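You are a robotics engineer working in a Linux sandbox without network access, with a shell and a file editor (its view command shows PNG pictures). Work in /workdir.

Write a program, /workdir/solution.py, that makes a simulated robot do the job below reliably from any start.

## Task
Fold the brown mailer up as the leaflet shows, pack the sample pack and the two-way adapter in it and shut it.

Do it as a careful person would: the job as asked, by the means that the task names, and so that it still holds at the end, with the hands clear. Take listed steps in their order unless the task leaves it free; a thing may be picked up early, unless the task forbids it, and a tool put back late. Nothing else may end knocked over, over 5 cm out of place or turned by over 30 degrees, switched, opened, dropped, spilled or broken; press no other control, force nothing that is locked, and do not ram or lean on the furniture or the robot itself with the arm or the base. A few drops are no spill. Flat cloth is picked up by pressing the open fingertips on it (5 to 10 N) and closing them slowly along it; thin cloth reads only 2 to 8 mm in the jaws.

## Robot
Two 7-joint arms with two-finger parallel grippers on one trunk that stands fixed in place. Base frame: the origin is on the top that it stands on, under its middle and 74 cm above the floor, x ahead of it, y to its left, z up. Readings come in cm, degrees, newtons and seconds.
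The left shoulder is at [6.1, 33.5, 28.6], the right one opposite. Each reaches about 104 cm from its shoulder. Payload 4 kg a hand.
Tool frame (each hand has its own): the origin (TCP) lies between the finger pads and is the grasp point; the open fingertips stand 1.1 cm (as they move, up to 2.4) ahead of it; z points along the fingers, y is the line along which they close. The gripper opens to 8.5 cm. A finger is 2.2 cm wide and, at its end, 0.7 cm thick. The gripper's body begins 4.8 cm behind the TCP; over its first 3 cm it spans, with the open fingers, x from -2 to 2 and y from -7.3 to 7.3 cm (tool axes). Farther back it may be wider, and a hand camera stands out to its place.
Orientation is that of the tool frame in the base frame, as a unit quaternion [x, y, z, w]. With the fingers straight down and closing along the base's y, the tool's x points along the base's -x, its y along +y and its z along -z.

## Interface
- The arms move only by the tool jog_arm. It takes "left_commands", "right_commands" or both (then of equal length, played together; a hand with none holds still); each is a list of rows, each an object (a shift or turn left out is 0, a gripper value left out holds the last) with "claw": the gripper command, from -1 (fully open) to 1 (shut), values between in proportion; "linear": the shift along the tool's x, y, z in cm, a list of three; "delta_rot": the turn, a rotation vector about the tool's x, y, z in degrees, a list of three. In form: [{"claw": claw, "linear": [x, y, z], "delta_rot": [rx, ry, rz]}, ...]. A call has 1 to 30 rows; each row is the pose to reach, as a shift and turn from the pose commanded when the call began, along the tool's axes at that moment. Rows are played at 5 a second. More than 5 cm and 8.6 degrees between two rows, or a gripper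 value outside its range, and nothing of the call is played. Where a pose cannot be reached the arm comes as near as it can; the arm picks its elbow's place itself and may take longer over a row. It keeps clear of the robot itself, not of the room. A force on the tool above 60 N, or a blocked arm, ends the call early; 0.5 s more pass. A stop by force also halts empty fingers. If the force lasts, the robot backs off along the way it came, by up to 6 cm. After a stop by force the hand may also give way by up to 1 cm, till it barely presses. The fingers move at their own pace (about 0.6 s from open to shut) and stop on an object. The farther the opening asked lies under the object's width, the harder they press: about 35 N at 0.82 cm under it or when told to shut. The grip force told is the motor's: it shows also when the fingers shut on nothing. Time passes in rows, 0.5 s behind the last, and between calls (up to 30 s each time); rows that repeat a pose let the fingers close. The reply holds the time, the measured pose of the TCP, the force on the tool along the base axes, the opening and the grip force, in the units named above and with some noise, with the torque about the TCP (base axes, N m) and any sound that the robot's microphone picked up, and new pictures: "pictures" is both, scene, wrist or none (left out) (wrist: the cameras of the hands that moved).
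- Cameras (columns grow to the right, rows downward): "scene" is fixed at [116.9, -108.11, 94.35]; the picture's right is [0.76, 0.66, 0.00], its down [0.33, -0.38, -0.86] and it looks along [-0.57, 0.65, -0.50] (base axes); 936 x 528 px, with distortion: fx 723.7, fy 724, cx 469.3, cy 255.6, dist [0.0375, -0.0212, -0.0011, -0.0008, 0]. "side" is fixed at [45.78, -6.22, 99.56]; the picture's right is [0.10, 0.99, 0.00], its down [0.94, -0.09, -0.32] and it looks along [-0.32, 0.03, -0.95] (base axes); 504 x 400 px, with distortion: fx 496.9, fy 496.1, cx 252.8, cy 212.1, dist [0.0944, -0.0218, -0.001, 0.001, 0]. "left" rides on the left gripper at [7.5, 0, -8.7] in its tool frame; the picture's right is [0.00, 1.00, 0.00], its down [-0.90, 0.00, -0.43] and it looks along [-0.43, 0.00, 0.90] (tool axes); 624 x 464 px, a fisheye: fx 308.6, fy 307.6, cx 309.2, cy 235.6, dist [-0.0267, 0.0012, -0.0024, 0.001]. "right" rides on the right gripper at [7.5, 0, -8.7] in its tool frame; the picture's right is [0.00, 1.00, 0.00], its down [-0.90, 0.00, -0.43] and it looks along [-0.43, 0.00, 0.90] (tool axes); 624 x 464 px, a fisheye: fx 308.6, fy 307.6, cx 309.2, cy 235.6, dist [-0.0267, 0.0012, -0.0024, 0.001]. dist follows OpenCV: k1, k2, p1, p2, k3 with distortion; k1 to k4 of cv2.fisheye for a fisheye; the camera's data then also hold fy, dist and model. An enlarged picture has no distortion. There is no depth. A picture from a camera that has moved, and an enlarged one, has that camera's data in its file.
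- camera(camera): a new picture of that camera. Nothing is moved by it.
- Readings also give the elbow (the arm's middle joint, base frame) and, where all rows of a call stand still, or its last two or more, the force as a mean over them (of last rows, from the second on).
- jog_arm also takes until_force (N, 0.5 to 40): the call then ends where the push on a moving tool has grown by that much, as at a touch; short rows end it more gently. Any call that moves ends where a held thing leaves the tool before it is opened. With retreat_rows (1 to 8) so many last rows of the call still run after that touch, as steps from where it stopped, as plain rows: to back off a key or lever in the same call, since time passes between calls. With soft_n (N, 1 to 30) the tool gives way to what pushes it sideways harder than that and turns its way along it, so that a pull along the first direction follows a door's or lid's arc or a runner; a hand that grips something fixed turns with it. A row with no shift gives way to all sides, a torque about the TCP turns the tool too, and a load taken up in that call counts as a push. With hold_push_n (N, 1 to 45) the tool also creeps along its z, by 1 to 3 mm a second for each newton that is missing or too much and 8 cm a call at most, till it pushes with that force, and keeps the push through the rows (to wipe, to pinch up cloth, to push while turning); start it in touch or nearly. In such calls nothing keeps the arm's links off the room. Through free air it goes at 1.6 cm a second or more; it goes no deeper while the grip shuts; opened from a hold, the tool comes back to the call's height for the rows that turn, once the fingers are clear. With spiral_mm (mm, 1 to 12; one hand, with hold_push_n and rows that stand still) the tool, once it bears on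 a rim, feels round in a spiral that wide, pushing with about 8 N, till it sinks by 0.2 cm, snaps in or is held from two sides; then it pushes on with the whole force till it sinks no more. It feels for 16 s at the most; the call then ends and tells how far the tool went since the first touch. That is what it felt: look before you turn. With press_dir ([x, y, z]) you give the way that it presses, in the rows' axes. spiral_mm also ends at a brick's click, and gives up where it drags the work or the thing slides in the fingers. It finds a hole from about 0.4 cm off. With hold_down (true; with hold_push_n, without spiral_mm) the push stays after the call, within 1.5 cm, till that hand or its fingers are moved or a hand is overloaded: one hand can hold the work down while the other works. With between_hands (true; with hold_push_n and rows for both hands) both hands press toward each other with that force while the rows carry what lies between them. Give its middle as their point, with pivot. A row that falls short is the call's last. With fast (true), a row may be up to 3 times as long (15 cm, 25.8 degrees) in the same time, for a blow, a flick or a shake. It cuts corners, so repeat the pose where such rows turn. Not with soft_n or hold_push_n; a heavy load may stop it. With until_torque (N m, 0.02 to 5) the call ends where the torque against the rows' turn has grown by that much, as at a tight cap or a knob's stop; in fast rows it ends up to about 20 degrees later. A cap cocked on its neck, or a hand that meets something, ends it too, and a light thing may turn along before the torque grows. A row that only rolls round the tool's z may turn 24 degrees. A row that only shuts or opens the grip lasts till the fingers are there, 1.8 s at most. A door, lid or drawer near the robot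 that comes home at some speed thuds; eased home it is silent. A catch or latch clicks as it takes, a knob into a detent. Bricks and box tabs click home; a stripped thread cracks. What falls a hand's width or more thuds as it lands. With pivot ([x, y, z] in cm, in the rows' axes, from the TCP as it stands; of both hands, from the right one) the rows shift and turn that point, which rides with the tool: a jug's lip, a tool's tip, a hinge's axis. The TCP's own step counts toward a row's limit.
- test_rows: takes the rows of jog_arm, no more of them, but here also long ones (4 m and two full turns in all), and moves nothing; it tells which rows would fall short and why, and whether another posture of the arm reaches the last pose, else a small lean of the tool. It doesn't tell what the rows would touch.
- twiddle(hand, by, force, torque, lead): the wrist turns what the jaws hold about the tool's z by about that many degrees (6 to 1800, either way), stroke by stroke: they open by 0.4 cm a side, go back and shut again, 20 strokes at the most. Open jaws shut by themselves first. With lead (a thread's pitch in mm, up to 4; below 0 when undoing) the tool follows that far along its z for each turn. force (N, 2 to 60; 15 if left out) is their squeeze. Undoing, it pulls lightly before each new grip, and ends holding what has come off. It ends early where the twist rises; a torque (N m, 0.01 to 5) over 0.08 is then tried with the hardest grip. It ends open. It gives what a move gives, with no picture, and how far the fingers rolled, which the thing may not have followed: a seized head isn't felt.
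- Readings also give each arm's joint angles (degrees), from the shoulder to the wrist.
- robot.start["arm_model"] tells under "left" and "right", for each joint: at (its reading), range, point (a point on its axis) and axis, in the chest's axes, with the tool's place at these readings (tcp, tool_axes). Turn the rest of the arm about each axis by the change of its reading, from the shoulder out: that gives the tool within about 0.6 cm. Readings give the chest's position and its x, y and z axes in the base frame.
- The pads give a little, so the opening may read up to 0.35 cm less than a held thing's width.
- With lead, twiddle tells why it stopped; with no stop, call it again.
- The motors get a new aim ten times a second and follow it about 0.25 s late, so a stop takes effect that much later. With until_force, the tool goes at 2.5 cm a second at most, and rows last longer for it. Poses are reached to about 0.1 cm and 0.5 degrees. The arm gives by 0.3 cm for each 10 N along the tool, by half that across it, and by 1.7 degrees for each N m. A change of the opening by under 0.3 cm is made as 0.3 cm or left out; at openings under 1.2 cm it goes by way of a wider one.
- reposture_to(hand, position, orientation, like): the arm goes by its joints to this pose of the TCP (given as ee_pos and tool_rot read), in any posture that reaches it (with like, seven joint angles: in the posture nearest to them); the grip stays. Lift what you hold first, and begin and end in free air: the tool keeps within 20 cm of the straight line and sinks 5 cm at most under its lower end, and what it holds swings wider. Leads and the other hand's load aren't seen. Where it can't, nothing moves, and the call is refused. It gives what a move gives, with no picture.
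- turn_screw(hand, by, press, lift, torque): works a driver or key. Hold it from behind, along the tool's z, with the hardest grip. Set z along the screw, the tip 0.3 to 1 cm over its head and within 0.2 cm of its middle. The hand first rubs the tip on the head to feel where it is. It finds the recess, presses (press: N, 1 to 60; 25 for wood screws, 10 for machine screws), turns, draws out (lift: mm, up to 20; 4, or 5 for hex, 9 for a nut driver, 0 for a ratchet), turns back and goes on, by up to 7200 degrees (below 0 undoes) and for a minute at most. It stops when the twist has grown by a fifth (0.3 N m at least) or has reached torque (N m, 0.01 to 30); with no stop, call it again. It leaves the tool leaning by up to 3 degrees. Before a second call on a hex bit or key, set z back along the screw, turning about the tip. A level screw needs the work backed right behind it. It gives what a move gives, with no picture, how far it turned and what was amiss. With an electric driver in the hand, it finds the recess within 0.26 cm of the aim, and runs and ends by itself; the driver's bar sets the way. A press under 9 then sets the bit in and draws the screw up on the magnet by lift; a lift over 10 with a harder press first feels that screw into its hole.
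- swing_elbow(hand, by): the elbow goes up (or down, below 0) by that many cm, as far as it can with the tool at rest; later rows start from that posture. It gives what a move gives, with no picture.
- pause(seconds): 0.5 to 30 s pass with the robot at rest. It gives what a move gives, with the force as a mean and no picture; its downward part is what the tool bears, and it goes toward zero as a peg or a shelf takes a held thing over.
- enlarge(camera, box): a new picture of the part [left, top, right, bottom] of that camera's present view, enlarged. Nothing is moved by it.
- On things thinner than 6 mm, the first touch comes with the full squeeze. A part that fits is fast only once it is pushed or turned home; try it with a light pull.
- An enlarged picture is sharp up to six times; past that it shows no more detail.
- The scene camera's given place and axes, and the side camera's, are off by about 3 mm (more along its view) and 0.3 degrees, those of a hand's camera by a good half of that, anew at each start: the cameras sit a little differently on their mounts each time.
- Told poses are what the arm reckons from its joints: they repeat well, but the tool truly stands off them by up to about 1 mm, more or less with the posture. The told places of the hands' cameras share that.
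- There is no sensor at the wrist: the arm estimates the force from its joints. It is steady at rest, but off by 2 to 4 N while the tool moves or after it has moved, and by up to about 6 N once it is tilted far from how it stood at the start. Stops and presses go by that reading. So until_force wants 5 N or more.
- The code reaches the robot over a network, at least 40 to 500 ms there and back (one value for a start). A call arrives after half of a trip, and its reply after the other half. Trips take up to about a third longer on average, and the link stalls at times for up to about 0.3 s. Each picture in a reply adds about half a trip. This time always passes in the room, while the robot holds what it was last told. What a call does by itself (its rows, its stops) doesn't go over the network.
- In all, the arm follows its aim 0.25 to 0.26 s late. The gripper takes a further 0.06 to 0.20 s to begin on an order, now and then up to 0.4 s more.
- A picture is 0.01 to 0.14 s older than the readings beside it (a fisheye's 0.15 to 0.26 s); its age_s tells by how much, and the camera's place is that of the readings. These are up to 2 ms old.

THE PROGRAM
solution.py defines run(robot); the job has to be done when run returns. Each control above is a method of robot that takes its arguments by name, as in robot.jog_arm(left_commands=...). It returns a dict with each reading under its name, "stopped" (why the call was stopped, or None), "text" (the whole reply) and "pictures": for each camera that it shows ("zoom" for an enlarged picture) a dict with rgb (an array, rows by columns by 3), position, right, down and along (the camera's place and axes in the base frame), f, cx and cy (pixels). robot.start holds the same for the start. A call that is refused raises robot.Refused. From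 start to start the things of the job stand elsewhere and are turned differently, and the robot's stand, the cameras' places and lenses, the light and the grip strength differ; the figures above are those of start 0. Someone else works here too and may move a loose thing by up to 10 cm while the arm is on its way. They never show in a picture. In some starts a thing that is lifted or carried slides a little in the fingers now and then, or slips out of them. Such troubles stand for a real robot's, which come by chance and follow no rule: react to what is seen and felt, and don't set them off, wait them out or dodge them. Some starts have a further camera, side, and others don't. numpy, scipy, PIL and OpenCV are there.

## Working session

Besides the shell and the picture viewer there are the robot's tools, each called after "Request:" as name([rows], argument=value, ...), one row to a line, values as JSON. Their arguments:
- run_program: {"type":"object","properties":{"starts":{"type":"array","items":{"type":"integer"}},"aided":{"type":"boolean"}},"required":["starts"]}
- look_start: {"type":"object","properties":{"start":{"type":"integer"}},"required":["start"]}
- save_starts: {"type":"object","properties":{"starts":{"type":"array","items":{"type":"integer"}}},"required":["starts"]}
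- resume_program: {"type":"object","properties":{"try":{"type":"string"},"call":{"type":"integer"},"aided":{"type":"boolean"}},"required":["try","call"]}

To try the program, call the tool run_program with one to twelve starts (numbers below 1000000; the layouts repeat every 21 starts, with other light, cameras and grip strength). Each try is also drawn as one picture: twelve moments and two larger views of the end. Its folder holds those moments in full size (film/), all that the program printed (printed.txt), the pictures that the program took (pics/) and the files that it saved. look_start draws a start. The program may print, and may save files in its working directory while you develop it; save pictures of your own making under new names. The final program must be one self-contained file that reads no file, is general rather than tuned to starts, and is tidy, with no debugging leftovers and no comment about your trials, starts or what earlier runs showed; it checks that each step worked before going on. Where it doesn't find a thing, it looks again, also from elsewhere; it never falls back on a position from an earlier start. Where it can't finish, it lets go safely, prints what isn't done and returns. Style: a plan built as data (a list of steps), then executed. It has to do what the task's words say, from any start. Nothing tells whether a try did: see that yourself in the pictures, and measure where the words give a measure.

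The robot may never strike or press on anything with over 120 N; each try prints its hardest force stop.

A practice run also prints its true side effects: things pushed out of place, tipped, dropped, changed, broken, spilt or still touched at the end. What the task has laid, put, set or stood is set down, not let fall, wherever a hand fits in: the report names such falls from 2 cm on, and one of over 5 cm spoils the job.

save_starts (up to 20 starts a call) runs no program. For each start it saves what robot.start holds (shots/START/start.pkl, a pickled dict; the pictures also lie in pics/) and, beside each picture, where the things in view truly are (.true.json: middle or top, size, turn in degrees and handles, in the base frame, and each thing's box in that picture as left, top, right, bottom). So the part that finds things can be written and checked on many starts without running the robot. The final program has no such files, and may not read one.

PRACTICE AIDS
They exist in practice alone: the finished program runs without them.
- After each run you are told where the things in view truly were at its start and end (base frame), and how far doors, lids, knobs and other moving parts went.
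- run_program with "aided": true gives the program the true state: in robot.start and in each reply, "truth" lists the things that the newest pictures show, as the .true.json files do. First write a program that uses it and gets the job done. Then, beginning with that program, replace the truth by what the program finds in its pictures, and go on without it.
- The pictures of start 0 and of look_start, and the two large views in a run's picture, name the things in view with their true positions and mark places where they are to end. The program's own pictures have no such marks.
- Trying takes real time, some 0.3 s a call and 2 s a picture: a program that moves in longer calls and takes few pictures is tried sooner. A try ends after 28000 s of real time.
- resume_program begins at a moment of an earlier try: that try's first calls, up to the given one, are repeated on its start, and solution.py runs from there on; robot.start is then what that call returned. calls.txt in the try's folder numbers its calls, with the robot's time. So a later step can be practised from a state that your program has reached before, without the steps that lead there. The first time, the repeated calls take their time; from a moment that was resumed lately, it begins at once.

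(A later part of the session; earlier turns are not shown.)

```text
truly, at the start (base frame, cm): brown mailer middle [15.5, 6.4, 0.2], turned 88.0 degrees; sample pack middle [1.2, -20.9, 1.0], turned -21.0 degrees; brown mailer inside top [15.1, 6.4, 0.3], turned 88.0 degrees; two-way adapter middle [22.2, 32.4, 1.0], turned -163.0 degrees; brown mailer front wall middle [24.5, 6.0, 0.2], turned to 0.0 degrees (shut 90.0, open 0.0); brown mailer left front ear middle [23.9, -5.6, 0.2], turned to -0.0 degrees (shut 90.0, open 0.0); brown mailer right front ear middle [24.8, 17.6, 0.2], turned to -0.0 degrees (shut 90.0, open 0.0); brown mailer left outer wall middle [15.0, -6.1, 0.2], turned to -0.0 degrees (shut 90.0, open 0.0); brown mailer left wall top middle [14.8, -9.6, 0.2], turned to 0.0 degrees (shut 90.0, open 0.0); brown mailer left inner wall middle [14.7, -13.0, 0.2], turned to 0.0 degrees (shut 90.0, open 0.0); brown mailer right outer wall middle [16.0, 18.9, 0.2], turned to -0.0 degrees (shut 90.0, open 0.0); brown mailer right wall top middle [16.1, 22.3, 0.2], turned to 0.0 degrees (shut 90.0, open 0.0); brown mailer back wall middle [6.4, 6.7, 0.2], turned to -0.0 degrees (shut 90.0, open 0.0); brown mailer left back ear middle [6.1, -4.9, 0.2], turned to 0.0 degrees (shut 90.0, open 0.0); brown mailer right inner wall middle [16.2, 25.8, 0.2], turned to 0.0 degrees (shut 90.0, open 0.0)
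truly, at the end (base frame, cm): brown mailer middle [25.5, 0.0, 0.2], turned 90.0 degrees; sample pack middle [25.9, -3.1, 1.3], turned -179.0 degrees; brown mailer inside top [25.1, 0.0, 0.3], turned 90.0 degrees; two-way adapter middle [24.9, 3.7, 1.3], turned 179.0 degrees; brown mailer right wall top middle [25.5, 9.0, 6.4], turned to 91.9 degrees (shut 90.0, open 0.0); brown mailer left wall top middle [25.6, -9.0, 6.4], turned to 93.7 degrees (shut 90.0, open 0.0); brown mailer right front ear middle [28.8, 9.0, 3.2], turned to 89.5 degrees (shut 90.0, open 0.0); brown mailer left front ear middle [28.8, -9.0, 3.2], turned to 89.5 degrees (shut 90.0, open 0.0); brown mailer right lid wing middle [25.4, 8.2, 4.1], turned to 89.0 degrees (shut 90.0, open 0.0); brown mailer left lid wing middle [25.4, -8.3, 4.1], turned to 87.9 degrees (shut 90.0, open 0.0); brown mailer right outer wall middle [25.5, 9.3, 3.3], turned to 89.6 degrees (shut 90.0, open 0.0); brown mailer left outer wall middle [25.6, -9.4, 3.3], turned to 89.6 degrees (shut 90.0, open 0.0); brown mailer right inner wall middle [25.5, 8.6, 3.3], turned to 87.5 degrees (shut 90.0, open 0.0); brown mailer left inner wall middle [25.6, -8.7, 3.3], turned to 86.7 degrees (shut 90.0, open 0.0); brown mailer right back ear middle [22.2, 9.0, 3.2], turned to 89.5 degrees (shut 90.0, open 0.0); brown mailer left back ear middle [22.3, -9.0, 3.2], turned to 89.5 degrees (shut 90.0, open 0.0)
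truly, parts that move: brown mailer front wall turns from 90 (shut) to 0 (open) degrees: 0 at the start, 0 to 154.3 on the way, 89.8 at the end; brown mailer left front ear turns from 90 (shut) to 0 (open) degrees: -0 at the start, -55.9 to 147.1 on the way, 89.5 at the end; brown mailer right front ear turns from 90 (shut) to 0 (open) degrees: -0 at the start, -55.9 to 148.8 on the way, 89.5 at the end; brown mailer left outer wall turns from 90 (shut) to 0 (open) degrees: -0 at the start, -0 to 90.5 on the way, 89.6 at the end; brown mailer left wall top turns from 90 (shut) to 0 (open) degrees: 0 at the start, 0 to 98.2 on the way, 93.7 at the end; brown mailer left inner wall turns from 90 (shut) to 0 (open) degrees: 0 at the start, 0 to 112 on the way, 86.7 at the end; brown mailer right outer wall turns from 90 (shut) to 0 (open) degrees: -0 at the start, -0 to 90.4 on the way, 89.6 at the end; brown mailer right wall top turns from 90 (shut) to 0 (open) degrees: 0 at the start, 0 to 98.2 on the way, 91.9 at the end
The mailer is folded, packed and shut.
```

```bash
cd /workdir; python3 - <<'EOF'
import glob
from PIL import Image,ImageDraw
runs=sorted(glob.glob('/workdir/runs/086_*'))
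M=Image.new('RGB',(4*330,3*300))
for j,r in enumerate(runs):
    f=sorted(glob.glob(r+'/pics/*_left.png'))[-1]
    im=Image.open(f).convert('RGB').crop((190,130,470,385)).resize((330,300),Image.LANCZOS)
    ImageDraw.Draw(im).text((4,4),r[-4:],fill=(255,255,0));M.paste(im,((j%4)*330,(j//4)*300))
M.save('/workdir/pics/a.png')
EOF
cmp solution.py final_086.py && grep -n '#' solution.py | grep -v '# ---' | cut -c1-140; grep -n 'import \|print(' solution.py | cut -c1-110
```

```text
526:# A pose is [x, y, z of the fingertips, bearing of the hand's camera, lean toward x, lean toward y, opening].
941:# The side walls roll in only if the front and back walls lean neither inward nor far outward.
1987:# The lid's `gape` is 0 when it is shut and 90 when it stands upright.
6:import copy
7:import re
8:from collections import namedtuple
9:from itertools import product
11:import cv2
12:import numpy as np
13:from scipy.spatial import cKDTree
14:from scipy.spatial.distance import cdist
15:from scipy.spatial.transform import Rotation
2164:            print(f"The {HAND_NAME[hand]} hand could not back off: {trouble}.")
2175:            print(f"Trouble with '{step.what}': {trouble}.")
2185:            print("Not done: " + "; ".join(left.what for left in PLAN[number:]) + ".")
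2187:    print("The mailer is folded, packed and shut.")
```

View /workdir/pics/a.png

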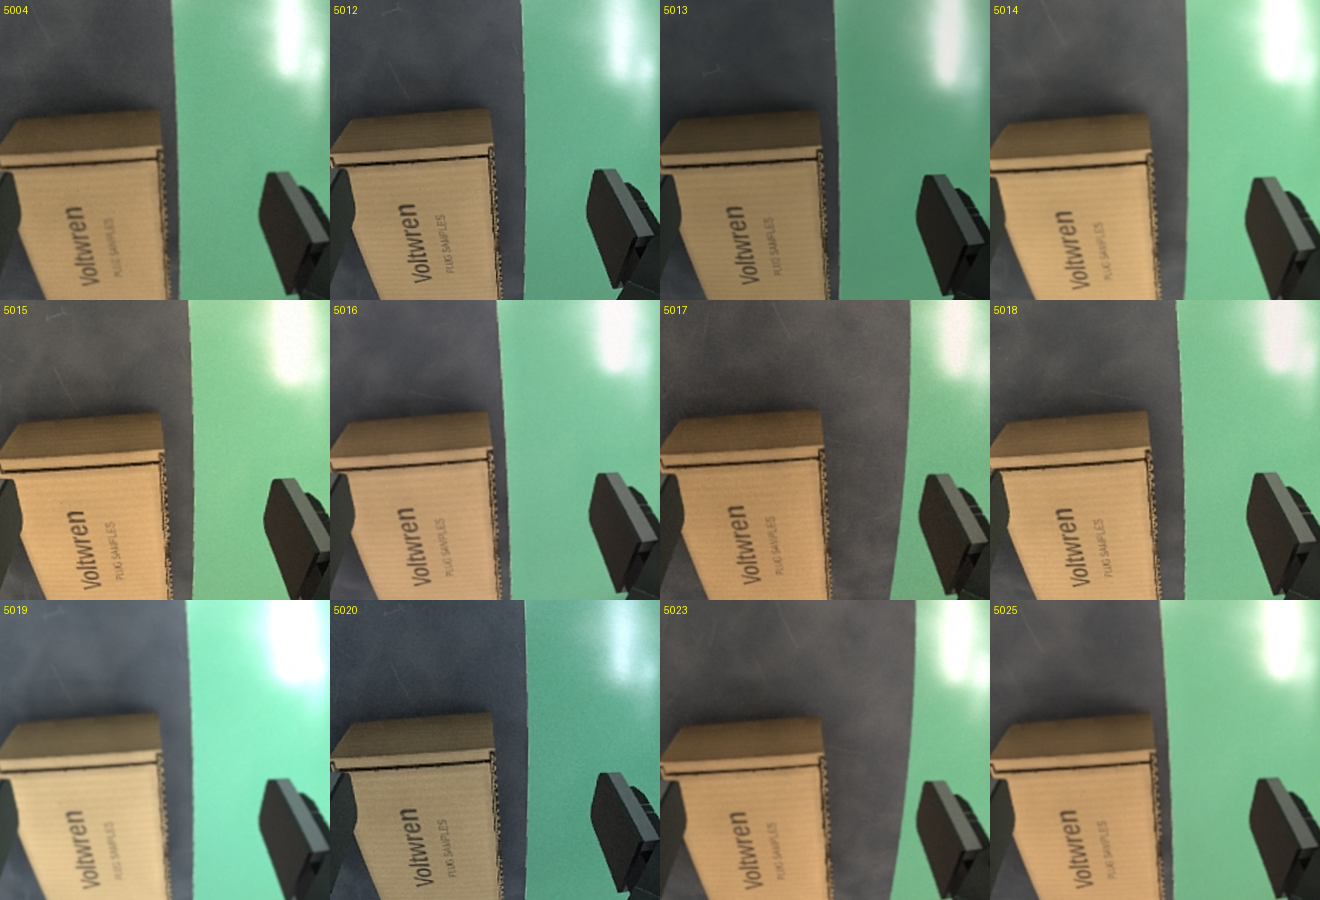

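```bash
cd /workdir && cmp solution.py final_086.py && echo same && python3 -m py_compile solution.py && echo compiles && wc -l solution.py && grep -n "open(\|truth\|imwrite\|\.save(\|pickle" solution.py | head
```

```text
same
compiles
2187 solution.py
```

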